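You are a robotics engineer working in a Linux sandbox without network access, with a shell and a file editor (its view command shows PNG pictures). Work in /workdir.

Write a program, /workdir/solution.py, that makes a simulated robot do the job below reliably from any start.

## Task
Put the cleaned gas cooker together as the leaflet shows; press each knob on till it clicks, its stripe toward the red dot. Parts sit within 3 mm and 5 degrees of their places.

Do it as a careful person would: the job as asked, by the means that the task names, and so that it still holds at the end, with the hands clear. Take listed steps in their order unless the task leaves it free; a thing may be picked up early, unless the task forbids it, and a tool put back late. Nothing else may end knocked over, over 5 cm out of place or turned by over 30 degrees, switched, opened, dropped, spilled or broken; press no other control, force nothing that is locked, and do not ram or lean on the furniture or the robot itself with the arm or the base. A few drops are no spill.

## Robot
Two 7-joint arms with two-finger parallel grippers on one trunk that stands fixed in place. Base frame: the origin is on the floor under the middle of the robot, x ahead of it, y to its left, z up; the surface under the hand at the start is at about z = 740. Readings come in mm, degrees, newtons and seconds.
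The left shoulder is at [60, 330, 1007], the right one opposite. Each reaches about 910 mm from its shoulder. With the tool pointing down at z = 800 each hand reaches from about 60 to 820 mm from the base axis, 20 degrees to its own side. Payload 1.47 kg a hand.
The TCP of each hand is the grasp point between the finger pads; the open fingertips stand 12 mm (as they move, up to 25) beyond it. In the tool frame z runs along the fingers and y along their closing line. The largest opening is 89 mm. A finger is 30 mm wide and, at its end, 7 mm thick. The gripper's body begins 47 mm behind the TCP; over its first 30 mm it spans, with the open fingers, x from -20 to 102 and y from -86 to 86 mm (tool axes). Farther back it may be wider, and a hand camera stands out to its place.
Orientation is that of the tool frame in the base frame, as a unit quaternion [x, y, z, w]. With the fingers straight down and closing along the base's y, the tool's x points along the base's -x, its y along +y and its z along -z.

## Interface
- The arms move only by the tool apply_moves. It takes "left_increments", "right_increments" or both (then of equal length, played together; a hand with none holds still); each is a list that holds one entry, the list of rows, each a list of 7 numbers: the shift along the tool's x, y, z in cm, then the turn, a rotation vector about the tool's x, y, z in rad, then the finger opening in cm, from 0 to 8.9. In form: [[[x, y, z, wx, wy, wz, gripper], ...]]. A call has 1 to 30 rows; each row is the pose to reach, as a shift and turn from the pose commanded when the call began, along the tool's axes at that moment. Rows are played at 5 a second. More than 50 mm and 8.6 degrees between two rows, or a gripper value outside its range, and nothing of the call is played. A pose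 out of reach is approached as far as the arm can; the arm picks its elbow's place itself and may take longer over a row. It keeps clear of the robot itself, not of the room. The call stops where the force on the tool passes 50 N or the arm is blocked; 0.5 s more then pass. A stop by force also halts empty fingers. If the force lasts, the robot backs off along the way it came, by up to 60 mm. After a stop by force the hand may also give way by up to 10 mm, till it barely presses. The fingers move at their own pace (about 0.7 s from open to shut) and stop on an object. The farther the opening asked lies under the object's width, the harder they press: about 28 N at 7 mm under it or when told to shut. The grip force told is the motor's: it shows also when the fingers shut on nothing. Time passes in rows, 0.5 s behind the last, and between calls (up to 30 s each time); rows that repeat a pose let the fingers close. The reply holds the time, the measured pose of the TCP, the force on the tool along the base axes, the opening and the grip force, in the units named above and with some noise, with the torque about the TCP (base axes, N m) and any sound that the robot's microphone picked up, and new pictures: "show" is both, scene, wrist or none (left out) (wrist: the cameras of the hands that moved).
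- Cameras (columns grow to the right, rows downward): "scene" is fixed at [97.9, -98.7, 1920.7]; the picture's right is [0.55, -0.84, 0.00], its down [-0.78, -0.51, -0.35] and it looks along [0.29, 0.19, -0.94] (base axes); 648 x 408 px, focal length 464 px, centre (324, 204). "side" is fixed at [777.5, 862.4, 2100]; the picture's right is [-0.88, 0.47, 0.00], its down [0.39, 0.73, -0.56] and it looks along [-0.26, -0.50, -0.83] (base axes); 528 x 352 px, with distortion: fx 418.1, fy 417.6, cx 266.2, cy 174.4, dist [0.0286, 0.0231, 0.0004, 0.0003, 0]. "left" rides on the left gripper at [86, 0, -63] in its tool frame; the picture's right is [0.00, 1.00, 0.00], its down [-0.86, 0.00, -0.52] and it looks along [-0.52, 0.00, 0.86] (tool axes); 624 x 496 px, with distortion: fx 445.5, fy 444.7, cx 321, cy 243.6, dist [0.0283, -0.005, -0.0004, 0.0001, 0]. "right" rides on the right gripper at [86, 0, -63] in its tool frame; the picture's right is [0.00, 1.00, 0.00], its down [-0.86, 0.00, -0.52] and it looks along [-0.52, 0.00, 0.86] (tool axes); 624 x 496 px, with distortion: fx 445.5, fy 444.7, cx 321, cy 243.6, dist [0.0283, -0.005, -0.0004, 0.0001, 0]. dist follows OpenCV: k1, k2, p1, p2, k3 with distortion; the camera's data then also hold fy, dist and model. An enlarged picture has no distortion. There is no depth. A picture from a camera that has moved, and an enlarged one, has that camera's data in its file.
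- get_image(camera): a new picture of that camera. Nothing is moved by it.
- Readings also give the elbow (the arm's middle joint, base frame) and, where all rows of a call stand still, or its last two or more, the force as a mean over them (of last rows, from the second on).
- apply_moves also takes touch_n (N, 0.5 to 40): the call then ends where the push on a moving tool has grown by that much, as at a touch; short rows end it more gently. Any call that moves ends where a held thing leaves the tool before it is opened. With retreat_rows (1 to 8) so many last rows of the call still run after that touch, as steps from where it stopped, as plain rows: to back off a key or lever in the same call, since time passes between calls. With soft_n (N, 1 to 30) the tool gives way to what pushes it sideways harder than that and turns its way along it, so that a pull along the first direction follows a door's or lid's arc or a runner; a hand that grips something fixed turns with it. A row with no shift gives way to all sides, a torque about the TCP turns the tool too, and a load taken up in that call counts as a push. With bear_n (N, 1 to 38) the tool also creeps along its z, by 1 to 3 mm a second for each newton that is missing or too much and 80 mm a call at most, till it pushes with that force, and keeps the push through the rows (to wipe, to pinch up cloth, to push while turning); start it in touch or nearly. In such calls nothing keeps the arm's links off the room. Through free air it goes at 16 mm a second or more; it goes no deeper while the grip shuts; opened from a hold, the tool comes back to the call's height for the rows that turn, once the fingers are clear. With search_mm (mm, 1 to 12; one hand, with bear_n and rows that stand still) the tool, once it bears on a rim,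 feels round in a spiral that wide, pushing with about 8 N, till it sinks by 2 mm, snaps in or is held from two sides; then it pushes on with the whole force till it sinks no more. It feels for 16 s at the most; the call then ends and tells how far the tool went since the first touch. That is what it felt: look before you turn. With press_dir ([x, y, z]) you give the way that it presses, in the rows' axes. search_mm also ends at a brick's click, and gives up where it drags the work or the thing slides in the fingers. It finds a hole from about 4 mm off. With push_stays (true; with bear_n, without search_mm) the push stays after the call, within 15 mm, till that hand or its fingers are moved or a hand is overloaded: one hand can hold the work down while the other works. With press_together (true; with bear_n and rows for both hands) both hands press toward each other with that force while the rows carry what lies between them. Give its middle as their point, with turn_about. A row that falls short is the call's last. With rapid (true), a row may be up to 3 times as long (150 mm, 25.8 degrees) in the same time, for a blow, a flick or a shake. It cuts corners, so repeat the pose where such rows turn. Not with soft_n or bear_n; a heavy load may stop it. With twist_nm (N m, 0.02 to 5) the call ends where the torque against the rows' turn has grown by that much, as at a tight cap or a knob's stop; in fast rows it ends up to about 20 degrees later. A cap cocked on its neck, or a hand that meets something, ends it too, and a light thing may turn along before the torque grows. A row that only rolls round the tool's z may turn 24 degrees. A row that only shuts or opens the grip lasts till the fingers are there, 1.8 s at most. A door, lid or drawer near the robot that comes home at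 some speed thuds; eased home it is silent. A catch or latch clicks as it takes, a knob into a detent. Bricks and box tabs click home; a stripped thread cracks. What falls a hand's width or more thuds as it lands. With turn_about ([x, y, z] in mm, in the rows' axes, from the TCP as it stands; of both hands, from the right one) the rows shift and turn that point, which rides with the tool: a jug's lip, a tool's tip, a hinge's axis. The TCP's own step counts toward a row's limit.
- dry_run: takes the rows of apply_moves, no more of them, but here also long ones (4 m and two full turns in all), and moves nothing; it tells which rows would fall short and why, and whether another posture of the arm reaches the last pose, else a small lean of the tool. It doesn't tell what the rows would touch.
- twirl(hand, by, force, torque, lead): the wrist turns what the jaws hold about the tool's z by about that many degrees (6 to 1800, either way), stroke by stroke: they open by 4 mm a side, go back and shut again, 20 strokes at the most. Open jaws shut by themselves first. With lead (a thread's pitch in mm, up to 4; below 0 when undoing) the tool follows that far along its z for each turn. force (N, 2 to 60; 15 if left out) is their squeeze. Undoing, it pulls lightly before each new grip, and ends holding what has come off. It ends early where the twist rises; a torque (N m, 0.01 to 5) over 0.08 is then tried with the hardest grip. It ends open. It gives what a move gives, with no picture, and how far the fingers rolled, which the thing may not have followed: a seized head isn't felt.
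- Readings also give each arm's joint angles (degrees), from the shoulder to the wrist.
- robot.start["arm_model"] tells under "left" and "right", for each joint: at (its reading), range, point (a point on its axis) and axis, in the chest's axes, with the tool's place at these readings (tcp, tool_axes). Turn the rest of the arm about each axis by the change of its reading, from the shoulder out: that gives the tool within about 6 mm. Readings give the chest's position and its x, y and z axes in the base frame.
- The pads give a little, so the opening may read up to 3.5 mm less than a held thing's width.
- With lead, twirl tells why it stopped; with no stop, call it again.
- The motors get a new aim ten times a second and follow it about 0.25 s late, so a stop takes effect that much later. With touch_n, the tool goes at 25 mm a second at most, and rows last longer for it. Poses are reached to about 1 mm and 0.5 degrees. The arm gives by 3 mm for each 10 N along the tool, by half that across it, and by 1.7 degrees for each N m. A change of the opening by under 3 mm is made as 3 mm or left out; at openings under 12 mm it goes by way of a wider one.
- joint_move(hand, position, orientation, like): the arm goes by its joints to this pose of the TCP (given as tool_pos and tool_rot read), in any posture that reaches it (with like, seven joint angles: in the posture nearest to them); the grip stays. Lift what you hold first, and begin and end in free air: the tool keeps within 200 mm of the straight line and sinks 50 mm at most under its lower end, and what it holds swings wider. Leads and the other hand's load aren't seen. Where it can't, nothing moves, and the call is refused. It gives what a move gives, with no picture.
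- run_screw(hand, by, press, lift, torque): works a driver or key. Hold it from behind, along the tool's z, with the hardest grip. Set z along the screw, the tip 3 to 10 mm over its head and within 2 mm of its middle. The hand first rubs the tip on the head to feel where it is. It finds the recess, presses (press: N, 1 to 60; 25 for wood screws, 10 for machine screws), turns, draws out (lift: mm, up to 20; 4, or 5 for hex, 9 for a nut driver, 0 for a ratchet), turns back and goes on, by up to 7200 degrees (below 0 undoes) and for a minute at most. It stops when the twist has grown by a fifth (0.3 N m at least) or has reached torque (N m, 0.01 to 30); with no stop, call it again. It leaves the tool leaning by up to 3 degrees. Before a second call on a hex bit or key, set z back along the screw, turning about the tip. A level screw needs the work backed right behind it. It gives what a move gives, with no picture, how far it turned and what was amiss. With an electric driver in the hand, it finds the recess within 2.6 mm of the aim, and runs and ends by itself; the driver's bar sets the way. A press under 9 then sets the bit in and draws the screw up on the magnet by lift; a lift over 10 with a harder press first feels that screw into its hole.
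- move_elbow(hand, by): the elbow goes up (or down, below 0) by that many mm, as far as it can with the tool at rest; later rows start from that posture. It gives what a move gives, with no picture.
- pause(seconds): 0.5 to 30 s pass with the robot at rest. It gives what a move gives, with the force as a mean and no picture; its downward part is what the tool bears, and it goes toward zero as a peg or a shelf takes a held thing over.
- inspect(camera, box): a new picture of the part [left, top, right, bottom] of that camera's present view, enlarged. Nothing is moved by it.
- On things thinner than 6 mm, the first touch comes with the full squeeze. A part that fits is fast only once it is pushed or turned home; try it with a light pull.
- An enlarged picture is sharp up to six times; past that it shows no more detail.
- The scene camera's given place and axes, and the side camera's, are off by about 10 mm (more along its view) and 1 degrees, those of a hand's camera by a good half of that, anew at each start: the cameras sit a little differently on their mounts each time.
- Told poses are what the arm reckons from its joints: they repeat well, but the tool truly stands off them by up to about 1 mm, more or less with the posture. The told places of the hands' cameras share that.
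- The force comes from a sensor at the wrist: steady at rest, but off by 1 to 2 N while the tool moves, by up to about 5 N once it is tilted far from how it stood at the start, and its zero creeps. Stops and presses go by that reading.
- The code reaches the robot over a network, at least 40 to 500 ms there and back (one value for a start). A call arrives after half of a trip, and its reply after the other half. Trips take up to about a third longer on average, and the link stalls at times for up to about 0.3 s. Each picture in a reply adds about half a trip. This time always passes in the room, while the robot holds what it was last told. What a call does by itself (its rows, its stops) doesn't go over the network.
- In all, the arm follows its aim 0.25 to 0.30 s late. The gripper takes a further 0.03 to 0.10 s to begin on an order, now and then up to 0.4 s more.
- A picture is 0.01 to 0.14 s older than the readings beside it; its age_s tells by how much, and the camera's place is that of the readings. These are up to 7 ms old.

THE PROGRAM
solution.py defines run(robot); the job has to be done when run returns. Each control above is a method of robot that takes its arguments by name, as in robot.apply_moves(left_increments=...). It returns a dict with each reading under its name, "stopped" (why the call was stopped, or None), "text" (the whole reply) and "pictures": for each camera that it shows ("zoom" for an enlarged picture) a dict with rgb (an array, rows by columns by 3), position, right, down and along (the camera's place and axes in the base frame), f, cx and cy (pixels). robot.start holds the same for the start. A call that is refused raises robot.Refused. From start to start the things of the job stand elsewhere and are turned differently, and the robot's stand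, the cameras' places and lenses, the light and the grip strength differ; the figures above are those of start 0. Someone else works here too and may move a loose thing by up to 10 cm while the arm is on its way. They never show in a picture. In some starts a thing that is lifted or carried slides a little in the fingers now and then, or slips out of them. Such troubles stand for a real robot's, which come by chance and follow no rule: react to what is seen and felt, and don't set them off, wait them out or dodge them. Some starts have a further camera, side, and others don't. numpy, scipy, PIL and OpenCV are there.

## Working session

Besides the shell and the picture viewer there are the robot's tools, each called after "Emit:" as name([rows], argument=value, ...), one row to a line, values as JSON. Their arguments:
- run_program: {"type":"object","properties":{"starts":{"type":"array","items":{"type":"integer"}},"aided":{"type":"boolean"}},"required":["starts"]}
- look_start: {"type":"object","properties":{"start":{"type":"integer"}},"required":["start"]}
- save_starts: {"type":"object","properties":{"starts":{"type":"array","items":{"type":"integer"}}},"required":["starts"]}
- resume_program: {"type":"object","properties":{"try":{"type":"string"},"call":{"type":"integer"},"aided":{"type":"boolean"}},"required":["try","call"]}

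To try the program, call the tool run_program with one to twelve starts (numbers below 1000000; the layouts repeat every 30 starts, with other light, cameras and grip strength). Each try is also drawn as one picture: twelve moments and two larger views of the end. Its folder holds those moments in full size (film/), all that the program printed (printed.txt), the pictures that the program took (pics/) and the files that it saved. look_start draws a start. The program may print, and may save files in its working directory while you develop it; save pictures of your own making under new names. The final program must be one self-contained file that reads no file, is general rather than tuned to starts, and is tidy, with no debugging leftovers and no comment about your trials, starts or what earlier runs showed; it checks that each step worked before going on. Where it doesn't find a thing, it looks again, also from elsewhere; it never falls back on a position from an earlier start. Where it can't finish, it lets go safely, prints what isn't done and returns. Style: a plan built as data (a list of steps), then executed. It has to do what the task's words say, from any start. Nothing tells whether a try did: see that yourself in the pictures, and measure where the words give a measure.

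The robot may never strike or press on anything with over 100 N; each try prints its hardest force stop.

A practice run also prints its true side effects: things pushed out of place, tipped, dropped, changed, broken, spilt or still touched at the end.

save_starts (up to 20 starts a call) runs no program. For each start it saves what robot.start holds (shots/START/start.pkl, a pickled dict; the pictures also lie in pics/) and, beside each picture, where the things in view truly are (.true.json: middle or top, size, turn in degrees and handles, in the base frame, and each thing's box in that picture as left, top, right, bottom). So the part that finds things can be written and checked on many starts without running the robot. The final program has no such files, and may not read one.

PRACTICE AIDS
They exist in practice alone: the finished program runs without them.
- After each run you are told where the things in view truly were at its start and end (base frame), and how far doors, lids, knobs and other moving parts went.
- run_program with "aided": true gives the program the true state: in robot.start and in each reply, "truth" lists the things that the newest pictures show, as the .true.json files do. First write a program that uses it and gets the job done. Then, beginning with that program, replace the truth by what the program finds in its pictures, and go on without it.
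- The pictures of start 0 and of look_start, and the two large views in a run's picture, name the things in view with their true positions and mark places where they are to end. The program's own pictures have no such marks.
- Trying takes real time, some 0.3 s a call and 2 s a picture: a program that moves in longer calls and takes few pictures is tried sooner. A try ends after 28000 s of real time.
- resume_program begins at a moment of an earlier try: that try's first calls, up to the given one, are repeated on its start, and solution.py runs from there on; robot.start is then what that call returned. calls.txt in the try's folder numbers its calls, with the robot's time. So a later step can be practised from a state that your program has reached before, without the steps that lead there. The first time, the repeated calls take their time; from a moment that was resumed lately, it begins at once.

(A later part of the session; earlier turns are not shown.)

```bash
cd /workdir; cat src/c_vision.py src/d_hand.py
```

```text
# --------------------------------------------------------------------------- seeing

CAMERA_MOUNT = shift(86, 0, -63) @ turn("y", -31.15) @ turn("z", 90)
PADS = shift(z=16)

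Match = namedtuple("Match", "shape pose share evidence seen")


def overlap(first, second):
    """Whether two things, each with a shape and a pose, would take up the same room."""
    gap = norm(first.pose[:2, 3] - second.pose[:2, 3])
    return gap < 0.7 * (first.shape.radius + second.shape.radius)


def best_of(matches):
    return max(matches, key=lambda match: match.evidence, default=None)


def without_overlaps(matches):
    """Of matches that claim the same room, keeps the one with the most evidence."""
    kept = []
    for match in sorted(matches, key=lambda match: -match.evidence):
        if not any(overlap(match, other) for other in kept):
            kept.append(match)
    return kept


def fingertip(opening):
    """How far beyond the TCP the fingers end; they swing forward as they close."""
    return np.interp(opening, [0, 15, 30, 45, 60, 75, 89], [24.1, 25.1, 24.8, 23.5, 21, 17.1, 12.3])


def finger_boxes(opening):
    """Pad, back and knuckle of both fingers, as boxes in the tool's axes."""
    inner, end = opening / 2, fingertip(opening)
    one = [((-15, inner, end - 39), (15, inner + 7, end)),
           ((-8, inner + 7, end - 45), (8, inner + 14, end - 7)),
           ((-14, inner, end - 58), (14, inner + 19, end - 39))]
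    return [np.sort(np.multiply(box, (1, side, 1)), axis=0) for side in (1, -1) for box in one]


def refine(views, shape, pose, leeway, frame=None, tolerance=1.6):
    """Pulls a shape onto the edges in these views and tells how well it then agrees with them.

    leeway is how far it is likely to be shifted along and turned round the frame's axes.
    """
    frame = shift(*pose[:3, 3]) if frame is None else frame
    sights = [(view, view.edges_in_sight(shape, pose)) for view in views]
    change, moved = np.zeros(6), pose
    for width in np.geomspace(tolerance, 0.35, 7):
        pulls = np.vstack([view.pull(edges, moved, frame, width) for view, edges in sights])
        rates, misses, weights = pulls[:, :6] * leeway, pulls[:, 6], pulls[:, 7]
        weighted = rates.T * weights
        change += np.linalg.solve(weighted @ rates + np.eye(6), weighted @ misses - change)
        moved = frame @ motion(change * leeway) @ inverse(frame) @ pose
    lengths = np.concatenate([norm(edges[:, 3:], axis=1) for _, edges in sights])
    agreed, seen = np.hstack([view.compare(edges, moved, 0.6)[:2] for view, edges in sights]) @ lengths
    return Match(shape, moved, agreed / max(seen, 1), agreed - 0.25 * seen, seen / max(lengths.sum(), 1))


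def middle(thing):
    return transform(thing.pose, (0, 0, thing.shape.height / 2))


def foot(thing):
    """The point under the thing's middle that is level with its lowest point."""
    return np.r_[middle(thing)[:2], transform(thing.pose, thing.shape.skin)[:, 2].min()]


def firmness(views, match):
    """The share of a match's edges that agree, among those that run in its worst direction."""
    totals = np.array([0, 0.2 * match.shape.radius * len(views)])
    for view in views:
        edges = view.edges_in_sight(match.shape, match.pose)
        agreement, shown, _, normals, _ = view.compare(edges, match.pose, 0.6)
        facing = (normals @ circle(1, 0)[:8, :2].T) ** 6 * norm(edges[:, 3:], axis=1)[:, None]
        totals += min(zip(agreement @ facing, shown @ facing), key=lambda pair: pair[0] / (pair[1] + 1))
    return totals[0] / totals[1]


def matches_in_attitudes(views, shape, attitudes, places, step):
    """Matches of a shape whose middle is at one of the places that go with its attitude.

    Their evidence is their tint and their firmness, to which a background's lines add little.
    """
    guesses, matches, tried = [], [], []
    for attitude in attitudes:
        poses = level_poses(places(attitude), [0]) @ attitude
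        scores = sum(view.balanced_scores(shape, poses, 0.7 * step) + view.tint(shape, poses)
                     for view in views)
        guesses += [(scores[best], poses[best]) for best in np.argsort(-scores)[:12]]
    for _, pose in sorted(guesses, key=lambda guess: -guess[0]):
        frame = pose @ shift(z=shape.height / 2)
        if len(tried) < 60 and sum(norm(frame[:3, 3] - other) < 2 * step for other in tried) < 12:
            tried.append(frame[:3, 3])
            for spin in (0,) if shape.period in (0, 90) else (0, shape.period / 2):
                leeway = [3, 3, 3, 6, 6, 6 * bool(shape.period)]
                rough = refine(views, shape, pose @ turn("z", spin), leeway, frame, step)
                match = refine(views, shape, rough.pose, leeway, frame)
                tint = np.mean([view.tint(shape, match.pose) for view in views])
                matches.append(match._replace(evidence=firmness(views, match) + 0.3 * tint))
    return matches


class View:
    """A picture from a hand's camera, with the edges that are in it."""

    def __init__(self, picture, correction, bias, opening):
        axes = np.array([picture["right"], picture["down"], picture["along"]]).T
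        self.told = shift(*picture["position"] + bias)
        self.told[:3, :3] = Rotation.from_matrix(axes).as_matrix()
        self.tool = self.told @ inverse(CAMERA_MOUNT)
        self.camera = self.told @ correction
        self.focal = np.array([picture["f"], picture.get("fy", picture["f"])])
        self.centre = np.array([picture["cx"], picture["cy"]]) - 0.5
        self.rgb = self._undistorted(picture)
        self.size = np.array(self.rgb.shape[1::-1])
        self.sight = np.zeros(self.rgb.shape[:2], np.float32)
        self.sight[3:-3, 3:-3] = 9999
        for box in finger_boxes(opening):
            self.cover(self.tool, box)
        self._find_edges()

    def _undistorted(self, picture):
        matrix = np.eye(3)
        matrix[[0, 1], [0, 1]], matrix[:2, 2] = self.focal, self.centre
        rgb = np.asarray(picture["rgb"], np.uint8)
        maps = cv2.initUndistortRectifyMap(matrix, np.float64(picture.get("dist", [0] * 5)), None,
                                           matrix, rgb.shape[1::-1], cv2.CV_32FC1)
        return cv2.remap(rgb, *maps, cv2.INTER_CUBIC, borderMode=cv2.BORDER_REPLICATE)

    def _find_edges(self):
        """Notes for each pixel the nearest edge point, its normal and how far it is to be trusted."""
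        smooth = cv2.GaussianBlur(self.rgb.astype(np.float32), (0, 0), 0.9)
        dx, dy = (cv2.Sobel(smooth, cv2.CV_32F, *order, scale=1 / 8) for order in ((1, 0), (0, 1)))
        xx, yy, xy = (dx * dx).mean(2), (dy * dy).mean(2), (dx * dy).mean(2)
        strength = np.sqrt(xx + yy)
        self.brightness, red, blue = smooth.mean(2), smooth[..., 0], smooth[..., 2]
        self.brass = np.clip(5 * (red - blue) / (red + blue + 20) - 1.4, 0, 1)
        angle = np.arctan2(2 * xy, xx - yy) / 2
        normals = np.dstack([np.cos(angle), np.sin(angle)])
        pixels = np.dstack(np.indices(strength.shape)[::-1]).astype(np.float32)
        ahead, behind = (cv2.remap(strength, pixels + way * normals, None, cv2.INTER_LINEAR)
                         for way in (1, -1))
        bend = 2 * strength - ahead - behind
        floor = max(1.5, 3 * np.percentile(strength, 35))
        edge = (strength >= np.maximum(ahead, behind)) & (strength > floor) & (bend > 0.1 * strength)
        points = pixels + normals * ((ahead - behind) / (2 * np.maximum(bend, 1e-3)))[..., None]
        nearest = tuple(ndimage.distance_transform_edt(~edge, return_distances=False,
                                                       return_indices=True))
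        trust = np.minimum(5 * strength / (cv2.dilate(strength, np.ones((11, 11))) + 1e-3), 1)
        self.nearest_edge = np.dstack([points, normals, trust])[nearest]

    def cover(self, pose, box):
        """Leaves out the part of the picture that this box takes up."""
        corners = transform(inverse(self.camera) @ pose, grid(*zip(*box)))
        if corners[:, 2].min() > 10:
            hull = cv2.convexHull(np.int32(self.pixels(corners).round()))
            cv2.fillConvexPoly(self.sight, hull, 0)
            cv2.polylines(self.sight, [hull], True, 0, 5)

    def block(self, pose, box):
        """Ends the lines of sight at this box."""
        rays = self.rays(grid(*map(range, self.sight.shape))[:, ::-1]) @ pose[:3, :3]
        depths = (np.array(box) - transform(inverse(pose), self.camera[:3, 3]))[:, None] / (rays + 1e-9)
        enters, leaves = depths.min(0).max(1), depths.max(0).min(1)
        ends = np.where((0 < enters) & (enters < leaves), enters + 3, np.inf)
        self.sight = np.minimum(self.sight, np.float32(ends).reshape(self.sight.shape))

    def pixels(self, local):
        """Where points that are given in the camera's axes lie in the picture."""
        return local[..., :2] / np.maximum(local[..., 2:], 1) * self.focal + self.centre

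    def project(self, points):
        return self.pixels(transform(inverse(self.camera), points))

    def cells(self, pixels):
        """The rows and columns of these pixels, held within the picture."""
        cells = np.clip(pixels + 0.5, 0, self.size - 1).astype(np.int32)
        return cells[..., 1], cells[..., 0]

    def shows(self, points):
        return self.sight[self.cells(self.project(points))] > 0

    def rays(self, pixels):
        return np.c_[(pixels - self.centre) / self.focal, np.ones(len(pixels))] @ self.camera[:3, :3].T

    def on_level(self, pixels, z):
        """The points at height z that show at these pixels."""
        rays, eye = self.rays(pixels), self.camera[:3, 3]
        return eye + rays * (z - eye[2]) / np.minimum(rays[:, 2:], -0.05)

    def compare(self, edges, poses, tolerance):
        """Compares a model's edge points, at each of these poses, with the picture.

        Gives their agreement (-1 to 1), whether they show, their misses in pixels,
        and their normals and places in the camera's axes.
        """
        local = np.float32(inverse(self.camera) @ poses)
        rotations = local[..., :3, :3].swapaxes(-1, -2)
        points = np.float32(edges[:, :3]) @ rotations + local[..., None, :3, 3]
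        ways = np.float32(edges[:, 3:]) @ rotations
        ways = ways[..., :2] * points[..., 2:] - points[..., :2] * ways[..., 2:]
        normals = ways[..., ::-1] * np.float32([-1, 1]) / (norm(ways, axis=-1, keepdims=True) + 1e-6)
        pixels = self.pixels(points)
        cells = self.cells(pixels)
        found, shown = self.nearest_edge[cells], self.sight[cells] > points[..., 2].clip(1)
        offsets = found[..., :2] - pixels
        width = np.maximum(tolerance * self.focal[0] / np.maximum(points[..., 2], 1), 1.0)
        aligned = 2 * (found[..., 2:4] * normals).sum(-1) ** 4 - 1
        agreement = np.maximum(aligned, -0.4) * np.exp(-(offsets ** 2).sum(-1) / (2 * width ** 2))
        return agreement * found[..., 4] * shown, shown, (offsets * normals).sum(-1), normals, points

    def mean_at(self, image, points, poses):
        """The mean of an image over these points of a shape, at each of its poses."""
        local = inverse(self.camera) @ poses
        places = points @ local[..., :3, :3].swapaxes(-1, -2) + local[..., None, :3, 3]
        return image[self.cells(self.pixels(places))].mean(-1)

    def contrast(self, shape, poses):
        """How much darker the shape's dark points are than its light ones, from -1 to 1."""
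        if not shape.shades:
            return 0
        dark, light = (self.mean_at(self.brightness, points, poses) for points in shape.shades)
        return (light - dark) / (light + dark + 1)

    def tint(self, shape, poses):
        """For a tube: above zero where it would cover brass, and below zero elsewhere."""
        return self.mean_at(self.brass, shape.skin[:32], poses) - 0.4 if shape is TUBE else 0

    def agreements(self, edges, poses, tolerance):
        batches = np.array_split(poses, 1 + len(poses) * len(edges) // 50000)
        return np.vstack([self.compare(edges, batch, tolerance)[0] for batch in batches])

    def agreed(self, edges, poses, tolerance):
        """The length of these edges that agrees with the picture, at each pose."""
        return self.agreements(edges, poses, tolerance) @ norm(edges[:, 3:], axis=1)

    def balanced_scores(self, shape, poses, tolerance):
        """The share of edges that agree at each of these parallel poses; all directions count alike."""
        edges = self.edges_in_sight(shape, poses.mean(0), most=64)
        normals = self.compare(edges, poses.mean(0), tolerance)[3]
        weights = 1 / ((normals @ normals.T) ** 6).sum(1).clip(1)
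        return self.agreements(edges, poses, tolerance) @ weights / max(weights.sum(), 1)

    def scores(self, shape, edges, poses, tolerance):
        """How well these edges of the shape, and its shades, agree with the picture at each pose."""
        return (self.agreed(edges, poses, tolerance) / max(length(edges), 1)
                + 0.7 * self.contrast(shape, poses))

    def edges_in_sight(self, shape, pose, most=None):
        return shape.edges_seen_from(transform(inverse(pose), self.camera[:3, 3]), most)

    def pull(self, edges, pose, frame, tolerance):
        """How the misses of edges change with a motion in this frame, the misses and their weights."""
        agreement, _, misses, normals, points = self.compare(edges, pose, tolerance)
        local, depth = inverse(self.camera) @ frame, np.maximum(points[:, 2:], 1)
        slopes = np.c_[normals, -(normals * points[:, :2] / depth).sum(1)] * self.focal[0] / depth
        turning = np.cross(points - local[:3, 3], slopes) * np.pi / 180
        return np.c_[slopes @ local[:3, :3], turning @ local[:3, :3], misses, agreement.clip(0)]

    def locate(self, shape, pose, within, any_turn=False, tries=8):
        """The best match of a shape that is slid and turned on its level, up to so far from a pose."""
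        step = max(1.5, within / 8)
        half_turn = shape.period / 2 if any_turn else min(shape.period / 2, 8)
        spots = pose[:3, 3] + grid(span(within, step), span(within, step), [0])
        poses = level_poses(spots, span(half_turn, np.degrees(step / shape.radius)))
        poses = poses @ shift(*-pose[:3, 3]) @ pose
        scores = self.scores(shape, self.edges_in_sight(shape, pose), poses, 0.7 * step)
        return best_of(refine([self], shape, each, [3, 3, 0, 0, 0, 10 * bool(shape.period)], None, width)
                       for each, width in zip(poses[np.argsort(-scores)], [step] + [1] * (tries - 1)))

    def locate_held(self, shape, in_hand):
        """The best match of a shape that may have slid and swung between the finger pads."""
        pads, pose = self.tool @ PADS, self.tool @ in_hand
        slides = grid(span(9, 1.5), [0], span(12, 1.5), [0], span(18, 3), [0])
        poses = pads @ np.array([motion(slide) for slide in slides]) @ inverse(pads) @ pose
        likeliest = np.argsort(-self.agreed(self.edges_in_sight(shape, pose), poses, 1.0))[:6]
        unmoved, *slid = (refine([self], shape, each, [2, 0.5, 2, 1, 4, 1], pads)
                          for each in [pose, *poses[likeliest]])
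        best = best_of(slid)
        return best if best.share > unmoved.share + 0.1 else unmoved

    def search(self, shape, spots, count):
        """The few best matches of an upright shape at these spots, which form a grid."""
        spots = spots[self.shows(spots + (0, 0, shape.height / 2))]
        turns = np.arange(0, 90, 6) if shape is PAN_SUPPORT else [0]
        if not len(spots):
            return []
        poses = level_poses(spots, turns)
        scores = self.scores(shape, shape.plan_edges, poses, 3.0)
        matches = []
        while len(matches) < count and scores.max() > 0.12:
            best = poses[scores.argmax()]
            scores[norm(poses[:, :2, 3] - best[:2, 3], axis=1) < 0.7 * shape.radius] = 0
            matches.append(self.locate(shape, best, 4.5, any_turn=shape is KNOB, tries=1))
        return matches

    def find_parts(self, level):
        """All parts that stand on this level."""
        corners = self.on_level(grid([0, self.size[0]], [0, self.size[1]]), level)
        low, high = np.clip([corners.min(0), corners.max(0)], *(self.camera[:3, 3] + [[-450], [450]]))
        matches = []
        for shape in KINDS:
            step = 7 if shape is PAN_SUPPORT else 4
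            spots = grid(np.arange(low[0], high[0], step), np.arange(low[1], high[1], step), [level])
            for other in matches:
                if other.share > 0.55 and other.shape is not LARGE_CAP:
                    spots = spots[norm(spots - other.pose[:3, 3], axis=1) > 0.8 * other.shape.radius]
            matches += [match for match in self.search(shape, spots, 6) if match.share > 0.42
                        and match.seen > (0.6 if shape is PAN_SUPPORT else 0.85)
                        and self.contrast(shape, match.pose) >= 0]
        return without_overlaps(matches)

    def dots(self):
        """Small round dark spots on a light ground: their pixels, and which of them are red."""
        green = self.rgb[..., 1].astype(np.float32)
        ground = cv2.morphologyEx(cv2.blur(green, (3, 3)), cv2.MORPH_CLOSE, np.ones((35, 35)))
        darkness = 1 - green / np.maximum(ground, 1)
        count, labels, stats, _ = cv2.connectedComponentsWithStats(np.uint8(darkness > 0.35))
        spots = []
        for label in range(1, count):
            left, top, width, height, area = stats[label]
            window = np.s_[max(top - 3, 0):top + height + 3, max(left - 3, 0):left + width + 3]
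            inside = labels[window] == label
            alone = np.count_nonzero(labels[window]) == area and self.sight[window].all()
            if alone and 4 <= area <= 1200 and area > 0.55 * width * height:
                row, column = ndimage.center_of_mass(np.clip(darkness[window] - 0.15, 0, 0.45))
                colour = self.rgb[window][inside].mean(0)
                spots.append((column + window[1].start, row + window[0].start,
                              colour[0] > 1.6 * colour[1]))
        spots = np.reshape(spots, (-1, 3))
        return spots[:, :2], spots[:, 2] > 0


# --------------------------------------------------------------------------- moving

WIDE_OPEN = 89.0
WRIST = 0, 0, -247


class Trouble(Exception):
    """Something did not work as it should."""


def hand_boxes(opening):
    """The fingers, their links, the gripper's body, the camera and the wrist, in the tool's axes."""
    knuckle = opening / 2 + 16, fingertip(opening) - 45
    elbow = 53 + 0.37 * opening, np.interp(opening, [0, 30, 60, 89], [-40, -46, -55, -70])
    links = [np.sort([(-8, side * (y - 10), z - 8), (8, side * y, z + 2)], axis=0)
             for y, z in np.linspace(knuckle, elbow, 5)[1:] for side in (1, -1)]
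    body = [((-25, -51, -83), (25, 51, -46)), ((-57, -52, -150), (40, 52, -83))]
    camera, wrist = ((40, -16, -100), (107, 16, -62)), ((-50, -50, -300), (50, 50, -150))
    return [*finger_boxes(opening), *links, *body, camera, wrist]


@functools.cache
def hand_points(opening):
    return np.vstack([surface_points([box], max(11, norm(np.subtract(*box)) / 5))
                      for box in hand_boxes(opening)])


def tool_pose(yaw, tilt=0.0):
    """Fingers down, the camera on the side of yaw, and the fingers tilted toward that side."""
    return turn("z", yaw) @ DOWN @ turn("y", tilt)


def subdivide(poses, step, turn_step=8.0):
    """The poses after the first, with enough others between them for steps of this size."""
    fine = []
    for start, end in zip(poses, poses[1:]):
        distance, angle = apart(start, end)
        count = int(np.ceil(max(distance / step, angle / turn_step, 1)))
        whole = between(start, end)
        fine += [start @ motion(whole * (k + 1) / count) for k in range(count)]
    return fine


class Hand:
    """One arm, with its gripper and its camera."""

    def __init__(self, robot, side):
        self.robot, self.side = robot, side
        self.outward = 1 if side == "left" else -1
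        self.shoulder = np.add(robot.start["chest position"], (60, 330 * self.outward, 0))
        self.camera_correction, self.camera_bias, self.offset = np.eye(4), np.zeros(3), np.zeros(3)
        self.ordered_opening, self.parked = WIDE_OPEN, False
        self._read(robot.start)

    def _read(self, reply):
        self.told = shift(*reply[f"{self.side}_tool_pos"])
        self.told[:3, :3] = Rotation.from_quat(reply[f"{self.side}_tool_rot"]).as_matrix()
        self.opening = reply[f"{self.side}_gripper_width"]
        self.joints = reply[f"{self.side}_joint angles"]
        return reply

    @property
    def pose(self):
        """The tool's pose, in the frame that the camera's place is told in."""
        return shift(*self.offset) @ self.told

    def _increments(self, poses):
        rows, last = [], np.zeros(3)
        for pose in poses:
            way, rotation = np.split(between(self.pose, pose), 2)
            other_way_round = rotation * (1 - 360 / max(norm(rotation), 1e-9))
            last = min(rotation, other_way_round, key=lambda vector: norm(vector - last))
            rows.append([*way / 10, *np.radians(last), self.ordered_opening / 10])
        return {f"{self.side}_increments": [np.round(rows, 5).tolist()]}

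    def play(self, poses, **options):
        try:
            return self._read(self.robot.apply_moves(**self._increments(poses), **options))
        except self.robot.Refused as refusal:
            raise Trouble(f"a move was refused ({refusal})") from refusal

    def move(self, poses, step=40.0, **options):
        """Goes through these poses; gives the reason if it is stopped on the way."""
        rows = subdivide([self.pose, *poses], step)
        rows.append(rows[-1])
        for first in range(0, len(rows), 30):
            stopped = self.play(rows[first:first + 30], **options)["stopped"]
            if stopped:
                return stopped
        return None

    def can_follow(self, poses):
        every = 1 + len(poses) // 28
        rows = self._increments([*poses[every::every], poses[-1]])
        with contextlib.suppress(self.robot.Refused):
            return "fall short" not in self.robot.dry_run(**rows)["text"]
        return False

    def settle(self, goal):
        """Goes to a pose nearby, and takes out most of what the joints' friction leaves."""
        stopped = self.move([goal], step=10)
        for _ in range(3):
            if stopped or apart(self.pose, goal)[0] < 0.45:
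                break
            stopped = self.move([self.pose @ motion(between(self.pose, goal) / 2)])
        if stopped or apart(self.pose, goal)[0] > 3:
            raise Trouble(stopped or f"the {self.side} hand fell short of its goal")

    def set_opening(self, opening):
        if opening != self.ordered_opening:
            self.ordered_opening = opening
            self.play([self.pose])

    def withdraw(self, opening, distance=32):
        """Opens the fingers and draws them straight back."""
        self.set_opening(opening)
        self.move([self.pose @ shift(z=-distance)], step=8)

    def press(self, force, **options):
        """Bears straight down with this force; tells whether a click was heard."""
        down = (-self.pose[2, :3]).round(4).tolist()
        return "heard" in self.play([self.pose] * 5, bear_n=force, press_dir=down, **options)

    def look(self):
        picture = self.play([self.pose], show="wrist")["pictures"][self.side]
        view = View(picture, self.camera_correction, self.camera_bias, self.opening)
        self.offset = view.tool[:3, 3] - self.told[:3, 3]
        return view

    def posture(self, pose):
        """With the elbow up: the wrist's bearing, its distance out and up, and the tool's roll."""
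        x, y, up = transform(pose, WRIST) - self.shoulder
        bearing = np.degrees(np.arctan2(y, x))
        return bearing, np.hypot(x, y), up, wrap(heading(pose @ DOWN) - bearing)

    def strain(self, pose):
        """Near 0 for an easy pose; from 1 on, too far, too near or too twisted for the arm."""
        _, out, up, roll = self.posture(pose)
        across = norm(transform(pose, WRIST) - self.shoulder + (0, 660 * self.outward, 0))
        limits = ((np.hypot(out - 76, up) - 580) / 62, (280 - out) / 90, (420 - across) / 190,
                  (abs(roll) - 130) / 35)
        return max(0, *limits) ** 2 + abs(roll) / 3600

    def unwind(self):
        """Takes a twist out of the shoulder's joints; the hand has to be in free air."""
        _, lift, twist, bend, _, pitch, _ = self.joints
        if abs(twist) < 25:
            return
        bearing, _, _, roll = self.posture(self.pose)
        like = [-self.outward * bearing, lift * np.cos(np.radians(twist)), 0, bend, 0, pitch,
                self.outward * roll]
        orientation = Rotation.from_matrix(self.told[:3, :3]).as_quat().tolist()
        with contextlib.suppress(self.robot.Refused):
            self._read(self.robot.joint_move(hand=self.side, position=self.told[:3, 3].tolist(),
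                                             orientation=orientation, like=list(map(float, like))))

    def crossing(self, start, goal):
        """Poses along a line that bends round the shoulder, with the wrist kept in its range."""
        (bearing, out, _, roll), (end_bearing, end_out, _, end_roll) = map(self.posture, (start, goal))
        swing = wrap(end_bearing - bearing) + end_roll - roll
        tilt = between(turn("z", swing) @ start, goal) * (0, 0, 0, 1, 1, 1)
        way = goal[:3, 3] - start[:3, 3]
        count = int(max(norm(way) / 30, abs(swing) / 7, norm(tilt) / 7)) + 1
        poses = []
        for share in np.arange(1, count + 1) / count:
            pose = turn("z", swing * share) @ start @ motion(tilt * share)
            pose[:3, 3] = start[:3, 3] + way * share
            here, distance = self.posture(pose)[:2]
            push = max(0, min(out, end_out, 260) - distance)
            poses.append(shift(*transform(turn("z", here), (push, 0, 0))) @ pose)
        return poses
```

```bash
cd /workdir; cat src/e_bench.py src/f_grips.py
```

```text
# ------------------------------------------------------------------------ the bench

TABLE_HEIGHT = 740.0
COOKER_VIEWPOINTS = ((470, 60), (470, -150), (470, 270), (330, 60), (640, 60))
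# Spots to look down on, in the cooker's axes, for the left hand; the right hand mirrors them.
VIEWPOINTS = ((-110, 130), (-110, 450), (150, 400))
MORE_VIEWPOINTS = ((-190, 0), (-190, 290), (20, 330), (20, 580), (-230, 600), (280, 520), (120, 90))
# Spots round which a lost part is sought, in the cooker's axes: two sweeps over the whole table.
SWEEPS = grid((-200, 20, 240), range(-550, 551, 220), [0]), grid((-110, 130), span(660, 220), [0])
# Views for calibration: the spot's y in the cooker's axes, the roll, the tilt and the distance.
CALIBRATION_VIEWS = ((0, 0, 31, 300), (20, 0, 0, 270), (100, 90, 0, 170), (100, 150, -15, 210),
                     (100, 0, 0, 160), (100, -90, 0, 170), (60, -140, 10, 260))
# Changes that may bring a view within reach, the least first: of roll, of tilt, and a lean to the robot.
VIEW_CHANGES = sorted(grid((0, -30, 30, -60, 60, -100, 100, -140, 140), (0, -15, 15), (0, 18, 32, 45)),
                      key=lambda change: np.abs(change) @ (1, 6, 4))


@dataclass(eq=False)
class Part:
    shape: Shape
    pose: np.ndarray
    evidence: float = np.inf
    fitted: bool = False


def pair_dots(view, cooker):
    """Pairs the cooker's dots with their pixels, given rough poses of the cooker and the camera."""
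    pixels, is_red = view.dots()
    same_colour = is_red[:, None] == DOT_IS_RED
    best, best_score = np.zeros((0, 2), int), 0
    for level in cooker[2, 3] + span(36, 6):
        seen = transform(inverse(cooker), view.on_level(pixels, level)) * (1, 1, 0)
        for offset in (seen[is_red, None] - DOTS[DOT_IS_RED]).reshape(-1, 3):
            nearness = (8 - norm(seen[:, None] - offset - DOTS, axis=2)) * same_colour
            pairs = np.argwhere((nearness > 0) & (nearness == nearness.max(0)))
            score = nearness[tuple(pairs.T)].sum()
            if norm(offset) < 55 and len(pairs) > 2 and score > best_score:
                best, best_score = pairs, score
    return DOTS[best[:, 1]], pixels[best[:, 0]]


def rough_cooker_pose(view, level=TABLE_HEIGHT + COOKER_HEIGHT):
    """The cooker's pose from its two red dots, or None if the view doesn't show them."""
    pixels, is_red = view.dots()
    reds = view.on_level(pixels[is_red], level)
    for left, right in itertools.permutations(reds, 2):
        x, y, _ = left - right
        pose = shift(*(left + right) / 2) @ turn("z", np.degrees(np.arctan2(-x, y)))
        pose = pose @ shift(-DOTS[0, 0])
        if abs(np.hypot(x, y) - 2 * BURNER_Y) < 25 and len(pair_dots(view, pose)[0]) >= 4:
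            return pose
    return None


def fit_camera(sightings, cooker):
    """The camera's correction and the cooker's pose that best explain these views of the dots."""
    def unpack(values):
        return motion(values[:6]), cooker @ shift(*values[6:8]) @ turn("z", values[8])

    def misses(values):
        correction, pose = unpack(values)
        found = [view.pixels(transform(inverse(view.told @ correction) @ pose, dots)) - pixels
                 for view, dots, pixels in sightings]
        return np.r_[np.vstack(found).ravel(), values[:6] / (30, 30, 30, 3, 3, 3)]

    if sum(len(dots) > 0 for _, dots, _ in sightings) < 4:
        raise Trouble("a hand's camera saw too little of the cooker's dots")
    fit = optimize.least_squares(misses, np.zeros(9), loss="soft_l1", f_scale=0.7)
    if np.median(np.abs(fit.fun)) > 1.2:
        raise Trouble("a hand's camera could not be calibrated on the cooker's dots")
    return unpack(fit.x)


class Relief:
    """The height of the table and of the things on it, each widened by a margin."""
    CELL = 3.0

    def __init__(self, table, things, margin):
        points = np.vstack([transform(thing.pose, thing.shape.skin) for thing in things] + [(0, 0, 0)])
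        border = margin + 6 * self.CELL
        self.corner = points[:, :2].min(0) - border
        self.heights = np.full(np.int32((np.ptp(points[:, :2], axis=0) + 2 * border) / self.CELL), table)
        np.maximum.at(self.heights, self.cells(points), points[:, 2])
        self.heights = ndimage.maximum_filter(self.heights, 5 + 2 * round(margin / self.CELL))
        self.heights = ndimage.minimum_filter(self.heights, 5)

    def cells(self, points):
        cells = np.int32((points[..., :2] - self.corner) / self.CELL + 0.5)
        return tuple(np.moveaxis(np.clip(cells, 0, np.subtract(self.heights.shape, 1)), -1, 0))

    def depths(self, points):
        return self.heights[self.cells(points)] - points[..., 2]

    def lift(self, points):
        """How far each set of points has to be raised to rest on the relief."""
        return self.depths(points).max(-1)


class Bench:
    """The two hands, what they know of the things on the table, and their ways among them."""

    def __init__(self, robot, wanted):
        self.hands = [Hand(robot, "left"), Hand(robot, "right")]
        self.cooker, self.jolted, self.burner_y = None, False, {}
        self.wanted, self.parts = wanted, []

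    @property
    def table(self):
        return TABLE_HEIGHT if self.cooker is None else self.cooker[2, 3] - COOKER_HEIGHT

    def other(self, hand):
        return self.hands[hand is self.hands[0]]

    def loose(self, shape):
        return [part for part in self.parts if part.shape is shape and not part.fitted]

    def missing(self, shape):
        """Whether fewer parts of this shape are known than are wanted."""
        return sum(part.shape is shape for part in self.parts) < self.wanted.count(shape)

    def clearance(self, points, without=None):
        """How far each of these points is from the cooker and the parts."""
        room = np.full(points.shape[:-1], 40.0)
        low = points[..., 2] < self.table + 170
        if self.cooker is None or not low.any():
            return room
        points = points[low]
        gaps = COOKER.distance(transform(inverse(self.cooker), points))
        for part in self.parts:
            local = transform(inverse(part.pose), points)
            near = norm(local, axis=1) < part.shape.radius + part.shape.height + 40
            if part is not without and near.any():
                gaps[near] = np.minimum(gaps[near], part.shape.distance(local[near]))
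        room[low] = np.minimum(gaps, 40)
        return room

    def into_leaflet(self, points):
        """How far these points reach into the room that is left to the leaflet, behind the cooker."""
        if self.cooker is None:
            return 0
        x, y, z = transform(inverse(self.cooker), points).reshape(-1, 3).T
        return max(0, np.min([x - 170, 310 - np.abs(y), 255 - z], 0).max())

    def before_leaflet(self, pose):
        """The pose, drawn straight toward the robot till it is well in front of the leaflet."""
        if self.cooker is None or pose[2, 3] > self.table + 310:
            return pose
        depth = transform(inverse(self.cooker), pose[:3, 3])[0]
        return shift(*self.cooker[:3, 0] * min(0, 30 - depth)) @ pose

    def relief(self, margin, parts=None):
        cooker = [] if self.cooker is None else [Part(COOKER, self.cooker)]
        return Relief(self.table, cooker + (self.parts if parts is None else parts), margin)

    def route(self, hand, goal, load=None):
        """The way up, across and down to the goal, or None if the arm has none.

        load is a held part, with its pose in the tool's axes; it is carried no higher than needed.
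        """
        corners = [hand.pose, goal]
        if norm(goal[:2, 3] - hand.pose[:2, 3]) > 40 or apart(*corners)[1] > 30:
            corners[1:1] = map(self.before_leaflet, corners)
        poses = np.array([hand.pose, *itertools.chain(*map(hand.crossing, corners, corners[1:]))])
        bodies, lifts = [(hand_points(round(hand.opening)), 15)], [np.zeros(len(poses))]
        if load:
            bodies.append((transform(load.pose, load.shape.skin[:400]), 7))
            poses[1:-1, 2, 3] = poses[:, 2, 3].min()
        for points, margin in bodies:
            swept = np.array([transform(pose, points) for pose in poses])
            lifts += [self.table + (36 if load else 72) - swept[..., 2].min(1),
                      self.relief(margin).lift(swept) + 14]
        heights = poses[:, 2, 3] + np.max(lifts, 0)
        along = np.r_[0, np.cumsum(norm(np.diff(poses[:, :2, 3], axis=0), axis=1))]
        poses[:, 2, 3] = (heights - (np.abs(along - along[:, None]) - 30).clip(0)).max(1)
        poses = [*poses, goal]
        easy = max(map(hand.strain, poses)) < max(1.2, hand.strain(poses[0]) + 0.1)
        return poses if easy and hand.can_follow(poses) else None

    def go(self, hand, goals, load=None):
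        """Takes the hand to the first of these goals that it has a way to, and gives its number."""
        for second_try in (False, True):
            if second_try:
                self.unwind_aloft(hand)
            for number, goal in enumerate(goals):
                poses = self.route(hand, goal, load)
                if poses:
                    hand.parked = False
                    if stopped := hand.move(poses, step=30 if load else 45):
                        raise Trouble(stopped)
                    return number
        raise Trouble(f"the {hand.side} hand found no way to its goal")

    def unwind_aloft(self, hand):
        aloft = shift(z=max(0, self.table + 300 - hand.pose[2, 3])) @ self.before_leaflet(hand.pose)
        poses = abs(hand.joints[2]) > 25 and self.route(hand, aloft)
        if poses and not hand.move(poses):
            hand.unwind()

    def travel(self, hand, goals, load=None):
        """Like go, once the other hand is out of the way and this one's joints have room to turn."""
        self.park(self.other(hand))
        if not load and max(abs(hand.joints[0]), abs(hand.joints[2])) > 120:
            self.unwind_aloft(hand)
        return self.go(hand, goals, load)

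    def park(self, hand):
        if not hand.parked:
            spot = hand.shoulder + (230, 270 * hand.outward, 70)
            self.go(hand, [shift(*spot) @ tool_pose(yaw * hand.outward) for yaw in (50, 0, 100)])
            hand.unwind()
            hand.parked = True

    def look(self, hand):
        view = hand.look()
        if self.cooker is not None:
            view.block(self.cooker, COOKER_BODY)
        return view

    def look_at(self, hand, spot, distance, tilt, roll=0):
        """A view with this spot in its middle, taken with about this roll of the wrist."""
        bearing = np.degrees(np.arctan2(*(spot - hand.shoulder)[1::-1]))
        aim = transform(CAMERA_MOUNT, (0, 0, distance))
        goals, relief, body = [], self.relief(15), hand_points(WIDE_OPEN)
        for more_roll, more_tilt, slant in VIEW_CHANGES:
            frame = shift(*spot) @ turn("z", bearing) @ turn("y", -slant)
            goal = frame @ tool_pose(roll + more_roll, tilt + more_tilt) @ shift(*-aim)
            goal[2, 3] += max(0, relief.lift(transform(goal, body)) + 10)
            easy = hand.strain(goal) < 0.7 and lean(goal @ DOWN) < 65
            if easy and self.into_leaflet(transform(goal, body)) < 40:
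                goals.append(goal)
        hand.set_opening(WIDE_OPEN)
        self.travel(hand, goals[:24])
        return self.look(hand)

    def look_down(self, hand, spot, distance=430):
        return self.look_at(hand, np.r_[spot[:2], self.table], distance, tilt=31)

    def find_cooker(self):
        for spot in COOKER_VIEWPOINTS:
            with contextlib.suppress(Trouble):
                view = self.look_down(self.hands[0], spot, 450)
                pose = rough_cooker_pose(view, self.table + COOKER_HEIGHT)
                if pose is not None:
                    return self.shift_cooker(pose)
        raise Trouble("the cooker was not found")

    def shift_cooker(self, pose):
        """Notes a new pose of the cooker, and of all that is fitted to it."""
        for part in self.parts:
            if part.fitted:
                part.pose = pose @ inverse(self.cooker) @ part.pose
        self.cooker = pose

    def follow_cooker(self):
        """If the cooker may have been jolted, looks where it stands now."""
        for second_try in (False, True) if self.jolted else ():
            if second_try:
                self.find_cooker()
            view = self.look_at(self.hands[0], transform(self.cooker, (SPINDLE_X + 10, 0, 0)), 300, 31)
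            match = view.locate(COOKER, self.cooker, 12)
            note('follow', COOKER.name, match, self.cooker)
            if match.share > 0.3:
                self.shift_cooker(match.pose)
                break
        self.jolted = False

    def feel_cooker_top(self, hand):
        """The height at which the fingertips touch the cooker's top."""
        hand.set_opening(20)
        above = self.cooker @ shift(*FREE_SPOT) @ shift(z=50)
        self.travel(hand, [above @ tool_pose(yaw) for yaw in (0, 180)])
        start = hand.pose
        touched = hand.move([shift(z=-45) @ start], step=3, touch_n=3)
        height = hand.pose[2, 3] - fingertip(hand.opening)
        hand.move([start])
        if not touched:
            raise Trouble("the cooker's top was not felt where it was seen")
        return height

    def calibrate(self, hand):
        """Finds how the hand's camera sits, and makes it agree with the other on the cooker."""
        sightings = []
        for y, roll, tilt, distance in CALIBRATION_VIEWS:
            spot = transform(self.cooker, (SPINDLE_X + 10, y * hand.outward, 0))
            with contextlib.suppress(Trouble):
                view = self.look_at(hand, spot, distance, tilt, roll)
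                sightings.append((view, *pair_dots(view, self.cooker)))
        felt = shift(z=self.feel_cooker_top(hand) - self.cooker[2, 3]) @ self.cooker
        hand.camera_correction, cooker = fit_camera(sightings, felt)
        if hand is self.hands[0]:
            self.cooker = cooker
        spindle = SPINDLE_X, BURNER_Y * hand.outward, 0
        hand.camera_bias = transform(self.cooker, spindle) - transform(cooker, spindle)

    def tell_burners_apart(self):
        view = self.look_down(self.hands[0], transform(self.cooker, (-20, 0, 0)), 360)

        def bosses(burner_y):
            return [Part(BOSSES[size], self.cooker @ shift(BURNER_X, y, PLATE_TOP), fitted=True)
                    for size, y in burner_y.items()]

        def agreement(burner_y):
            return sum(view.locate(boss.shape, boss.pose, 3).share for boss in bosses(burner_y))

        self.burner_y = max(({"small": y, "large": -y} for y in (BURNER_Y, -BURNER_Y)), key=agreement)
        self.parts += bosses(self.burner_y)

    def survey(self, hand, viewpoint):
        """Looks down on a spot and notes the loose parts that stand round it."""
        x, y = viewpoint
        with contextlib.suppress(Trouble):
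            view = self.look_down(hand, transform(self.cooker, (x, y * hand.outward, 0)))
            view.cover(self.cooker, COOKER_BODY)
            for match in view.find_parts(self.table):
                rivals = [part for part in self.parts if overlap(part, match) and not part.fitted]
                if all(match.evidence > part.evidence for part in rivals):
                    self.parts = [part for part in self.parts if part not in rivals]
                    self.parts.append(Part(match.shape, match.pose, match.evidence))

    def get_to_know(self):
        """Finds the cooker, calibrates both cameras and looks for the parts that are wanted."""
        self.park(self.hands[1])
        self.hands[0].unwind()
        self.find_cooker()
        for hand in self.hands:
            self.calibrate(hand)
            if not self.burner_y:
                self.tell_burners_apart()
            for viewpoint in VIEWPOINTS:
                self.survey(hand, viewpoint)
        for hand, viewpoint in itertools.product(self.hands[::-1], MORE_VIEWPOINTS):
            if any(map(self.missing, self.wanted)):
                self.survey(hand, viewpoint)

    def possible(self, views, matches):
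        """The matches that rest on something and reach into nothing that is still there, best first."""
        there = [part for part in self.parts
                 if part.fitted or any(overlap(part, match) for match in matches)
                 and firmness(views, refine(views, part.shape, part.pose, [2, 2, 0, 0, 0, 0])) > 0.25]
        narrow, wide, weighed = self.relief(-3, there), self.relief(3, there), []
        for match in matches:
            skin = transform(match.pose, match.shape.skin)
            sunk, afloat = np.percentile(narrow.depths(skin), 96), -wide.lift(skin)
            doubt = max(0.06 * (sunk - 0.5), min(0.04 * (afloat - 1.5), 0.25), 0)
            known = any(part.shape is match.shape and norm((part.pose - match.pose)[:2, 3]) < 8
                        and norm((part.pose - match.pose)[:3, 3]) < 14 for part in there)
            if match.evidence > 0.15 and doubt < 0.45 and not known:
                weighed.append(match._replace(evidence=match.evidence - doubt))
        return without_overlaps(weighed)

    def hunt(self, views, shape, places, step):
        """Matches of a part that stands upright or, if none of these is good, lies any way up."""
        attitudes, matches = list(shape.attitudes(max(1.6 * step, 6))), []
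        for tipped in (False, True):
            group = [attitude for attitude in attitudes if (lean(attitude) > 1) == tipped]
            matches += matches_in_attitudes(views, shape, group, places, step)
            likely = self.possible(views, matches)
            if likely and likely[0].evidence > (0.38 if shape is PAN_SUPPORT else 0.48):
                break
        note_hunt(views, shape, self, likely)
        return likely

    def scan(self, hand, shape, spot):
        """Likely matches of a part that rests, any way up, on whatever there is round a spot."""
        views = [self.look_at(hand, spot, 330, 15, roll) for roll in (-105, 105)]
        step = max(5, shape.radius / 13)
        spots = spot + grid(span(130, step), span(130, step), [0])
        reliefs = self.relief(-3), self.relief(-3, [part for part in self.parts if part.fitted])

        def resting_places(attitude):
            skins = np.float32(spots[:, None] + transform(attitude, shape.skin[:100]))
            places = [spots + np.outer(relief.lift(skins), (0, 0, 1)) for relief in reliefs]
            return np.unique(np.vstack(places), axis=0)

        return self.hunt(views, shape, resting_places, step)

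    def examine(self, hand, rough):
        """Looks closely, from three sides, at what may be a part; gives its best match, if any."""
        shape, spot = rough.shape, middle(rough)
        views = [self.look_at(hand, spot, 140 + 1.5 * shape.radius, 5, roll) for roll in (115, 0, -115)]
        step = max(2.5, shape.radius / 20)
        places = spot + grid(span(7.5, step), span(7.5, step), span(10, step))
        return best_of(self.hunt(views, shape, lambda attitude: places, step))

    def find_again(self, shape, last_seen):
        """Looks for a part where it was last seen and, as long as one is missing, farther off."""
        spots = [last_seen]
        for sweep in SWEEPS:
            spots += sorted(transform(self.cooker, sweep), key=lambda spot: norm(spot - last_seen))
        for x, y, _ in spots:
            spot = np.array([x, y, self.table + 30])
            hand = min(self.hands, key=lambda hand: norm(spot - hand.shoulder) + 90 * hand.parked)
            with contextlib.suppress(Trouble):
                for rough in self.scan(hand, shape, spot)[:3]:
                    match = self.examine(hand, rough)
                    if match and match.evidence > 0.3:
                        self.parts = [part for part in self.parts
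                                      if part.fitted or norm(middle(part) - middle(match)) > 10]
                        sunk = max(0, self.table - foot(match)[2])
                        self.parts.append(Part(shape, shift(z=sunk) @ match.pose))
                        break
            if not self.missing(shape):
                return


# -------------------------------------------------------------------------- gripping

# tool: the tool's pose in the part's axes; opening: for coming and going; width: when gripped.
Grip = namedtuple("Grip", "tool opening width drawback", defaults=[0.0])
STANDOFF = 32.0


def pinches(width, tips, lowest, tilts=(0, 12, -12, 24, -24), yaws=(0,), drawback=0.0):
    """Grips from above, with the tips at one height and their corners above another."""
    grips = []
    for tilt, yaw in itertools.product(tilts, yaws):
        height = max(tips, lowest + 15 * np.sin(np.radians(abs(tilt))))
        tool = shift(z=height) @ tool_pose(yaw, tilt) @ shift(z=-fingertip(width))
        grips.append(Grip(tool, 1.1 * width + 9, width, drawback))
    return grips


def wall_grips(rim):
    """Grips on a drip bowl's sloping wall, with the fingers along the slope."""
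    along_wall = shift(0, rim - 7.7, 8.8) @ turn("x", -37)
    return [Grip(along_wall @ tool_pose(yaw) @ shift(z=-fingertip(5)), 12.5, 5) for yaw in (0, 180)]


def prong_grips():
    """Grips on one prong of a pan support, with the camera over its middle."""
    return [Grip(shift(51, 0, 54) @ tool_pose(180, tilt) @ shift(z=9 - fingertip(8)), 24, 8)
            for tilt in (0, 12, -12, 24, 34)]


GRIPS = {
    SMALL_BOWL: wall_grips(52), LARGE_BOWL: wall_grips(61),
    TUBE: pinches(20, tips=20.5, lowest=20),
    SMALL_CROWN: pinches(51, tips=10, lowest=6), LARGE_CROWN: pinches(59, tips=10, lowest=6),
    SMALL_CAP: pinches(51, 4, 2, tilts=(0, 8, -8)) + pinches(51, 8, 5, (0, 12, -12), drawback=4),
    LARGE_CAP: pinches(59, 4, 2, tilts=(0, 8, -8)) + pinches(59, 8, 5, (0, 12, -12), drawback=4),
    PAN_SUPPORT: prong_grips(),
    RING: pinches(48, 1, 0.8, tilts=(0,)) + pinches(48, 1, 0.8, (8, -8), drawback=2),
    KNOB: pinches(12, tips=12, lowest=12, yaws=(0, 180)),
}
# The width and height at which a part is taken if it has tipped over or stands in a tight place.
WAISTS = {TUBE: (17, 7), SMALL_CROWN: (51, 13), LARGE_CROWN: (59, 13), SMALL_CAP: (51, 9.5),
          LARGE_CAP: (59, 9.5), RING: (48, 2.8), KNOB: (35.6, 5.5)}


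@functools.cache
def grips_across(shape, width, z):
    """Grips from all sides across the shape, where it has this width."""
    grips, fingers = [], surface_points(finger_boxes(width + 1), 2)
    yaws = range(0, 360, 30) if shape is KNOB else [0]
    for yaw, tilt, beyond, aside in itertools.product(yaws, range(0, 360, 15), (8, 4.2), span(11, 5.5)):
        tool = shift(z=z) @ tool_pose(yaw, tilt) @ shift(aside, 0, beyond - fingertip(width))
        if shape.distance(transform(tool, fingers)).min() > 0.2:
            grips.append(Grip(tool, width + 13, width, 6 + abs(aside) / 5 - beyond / 3))
    return grips


def waist_grips(shape):
    return grips_across(shape, *WAISTS[shape]) if shape in WAISTS else []


def wall_side_grips(shape):
    """Grips from end to end or on a tube's head, which serve to take a lying part away from a wall."""
    if shape not in WAISTS:
        return []
    grips = list(grips_across(TUBE, 20, 26)) if shape is TUBE else []
    width, across = shape.height, shift(z=shape.height / 2) @ turn("x", 90)
    for yaw, beyond, aside in itertools.product((0, 180), (5, 0.5), span(14, 7)):
        tool = across @ turn("z", yaw) @ shift(aside, 0, beyond - fingertip(width))
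        grips.append(Grip(tool, width + 10, width, 6 + abs(aside) / 5 - beyond / 2))
    return grips


def same_poses(shape, pose):
    """The poses in which the shape stands just as it does in this one."""
    return [pose @ turn("z", angle) for angle in np.arange(0, 359, shape.period or 12)]


def backed_off(tool, distance=STANDOFF):
    return tool @ shift(z=-distance)


def between_pads(grip, in_hand):
    """The pose in the tool's axes nearest to this one that the shut fingers allow."""
    slide = between(PADS, in_hand @ grip.tool @ PADS) * (1, 0, 1, 0, 1, 0)
    return PADS @ motion(slide) @ inverse(grip.tool @ PADS)


def gap_between_hands(opening, other_pose, other_opening):
    """How near a hand comes to the other, whose pose is given in the first one's axes."""
    points = transform(other_pose, np.vstack([surface_points(finger_boxes(other_opening), 5),
                                              hand_points(other_opening)]))
    return min(box_distance(low, high, points).min() for low, high in hand_boxes(opening))
```

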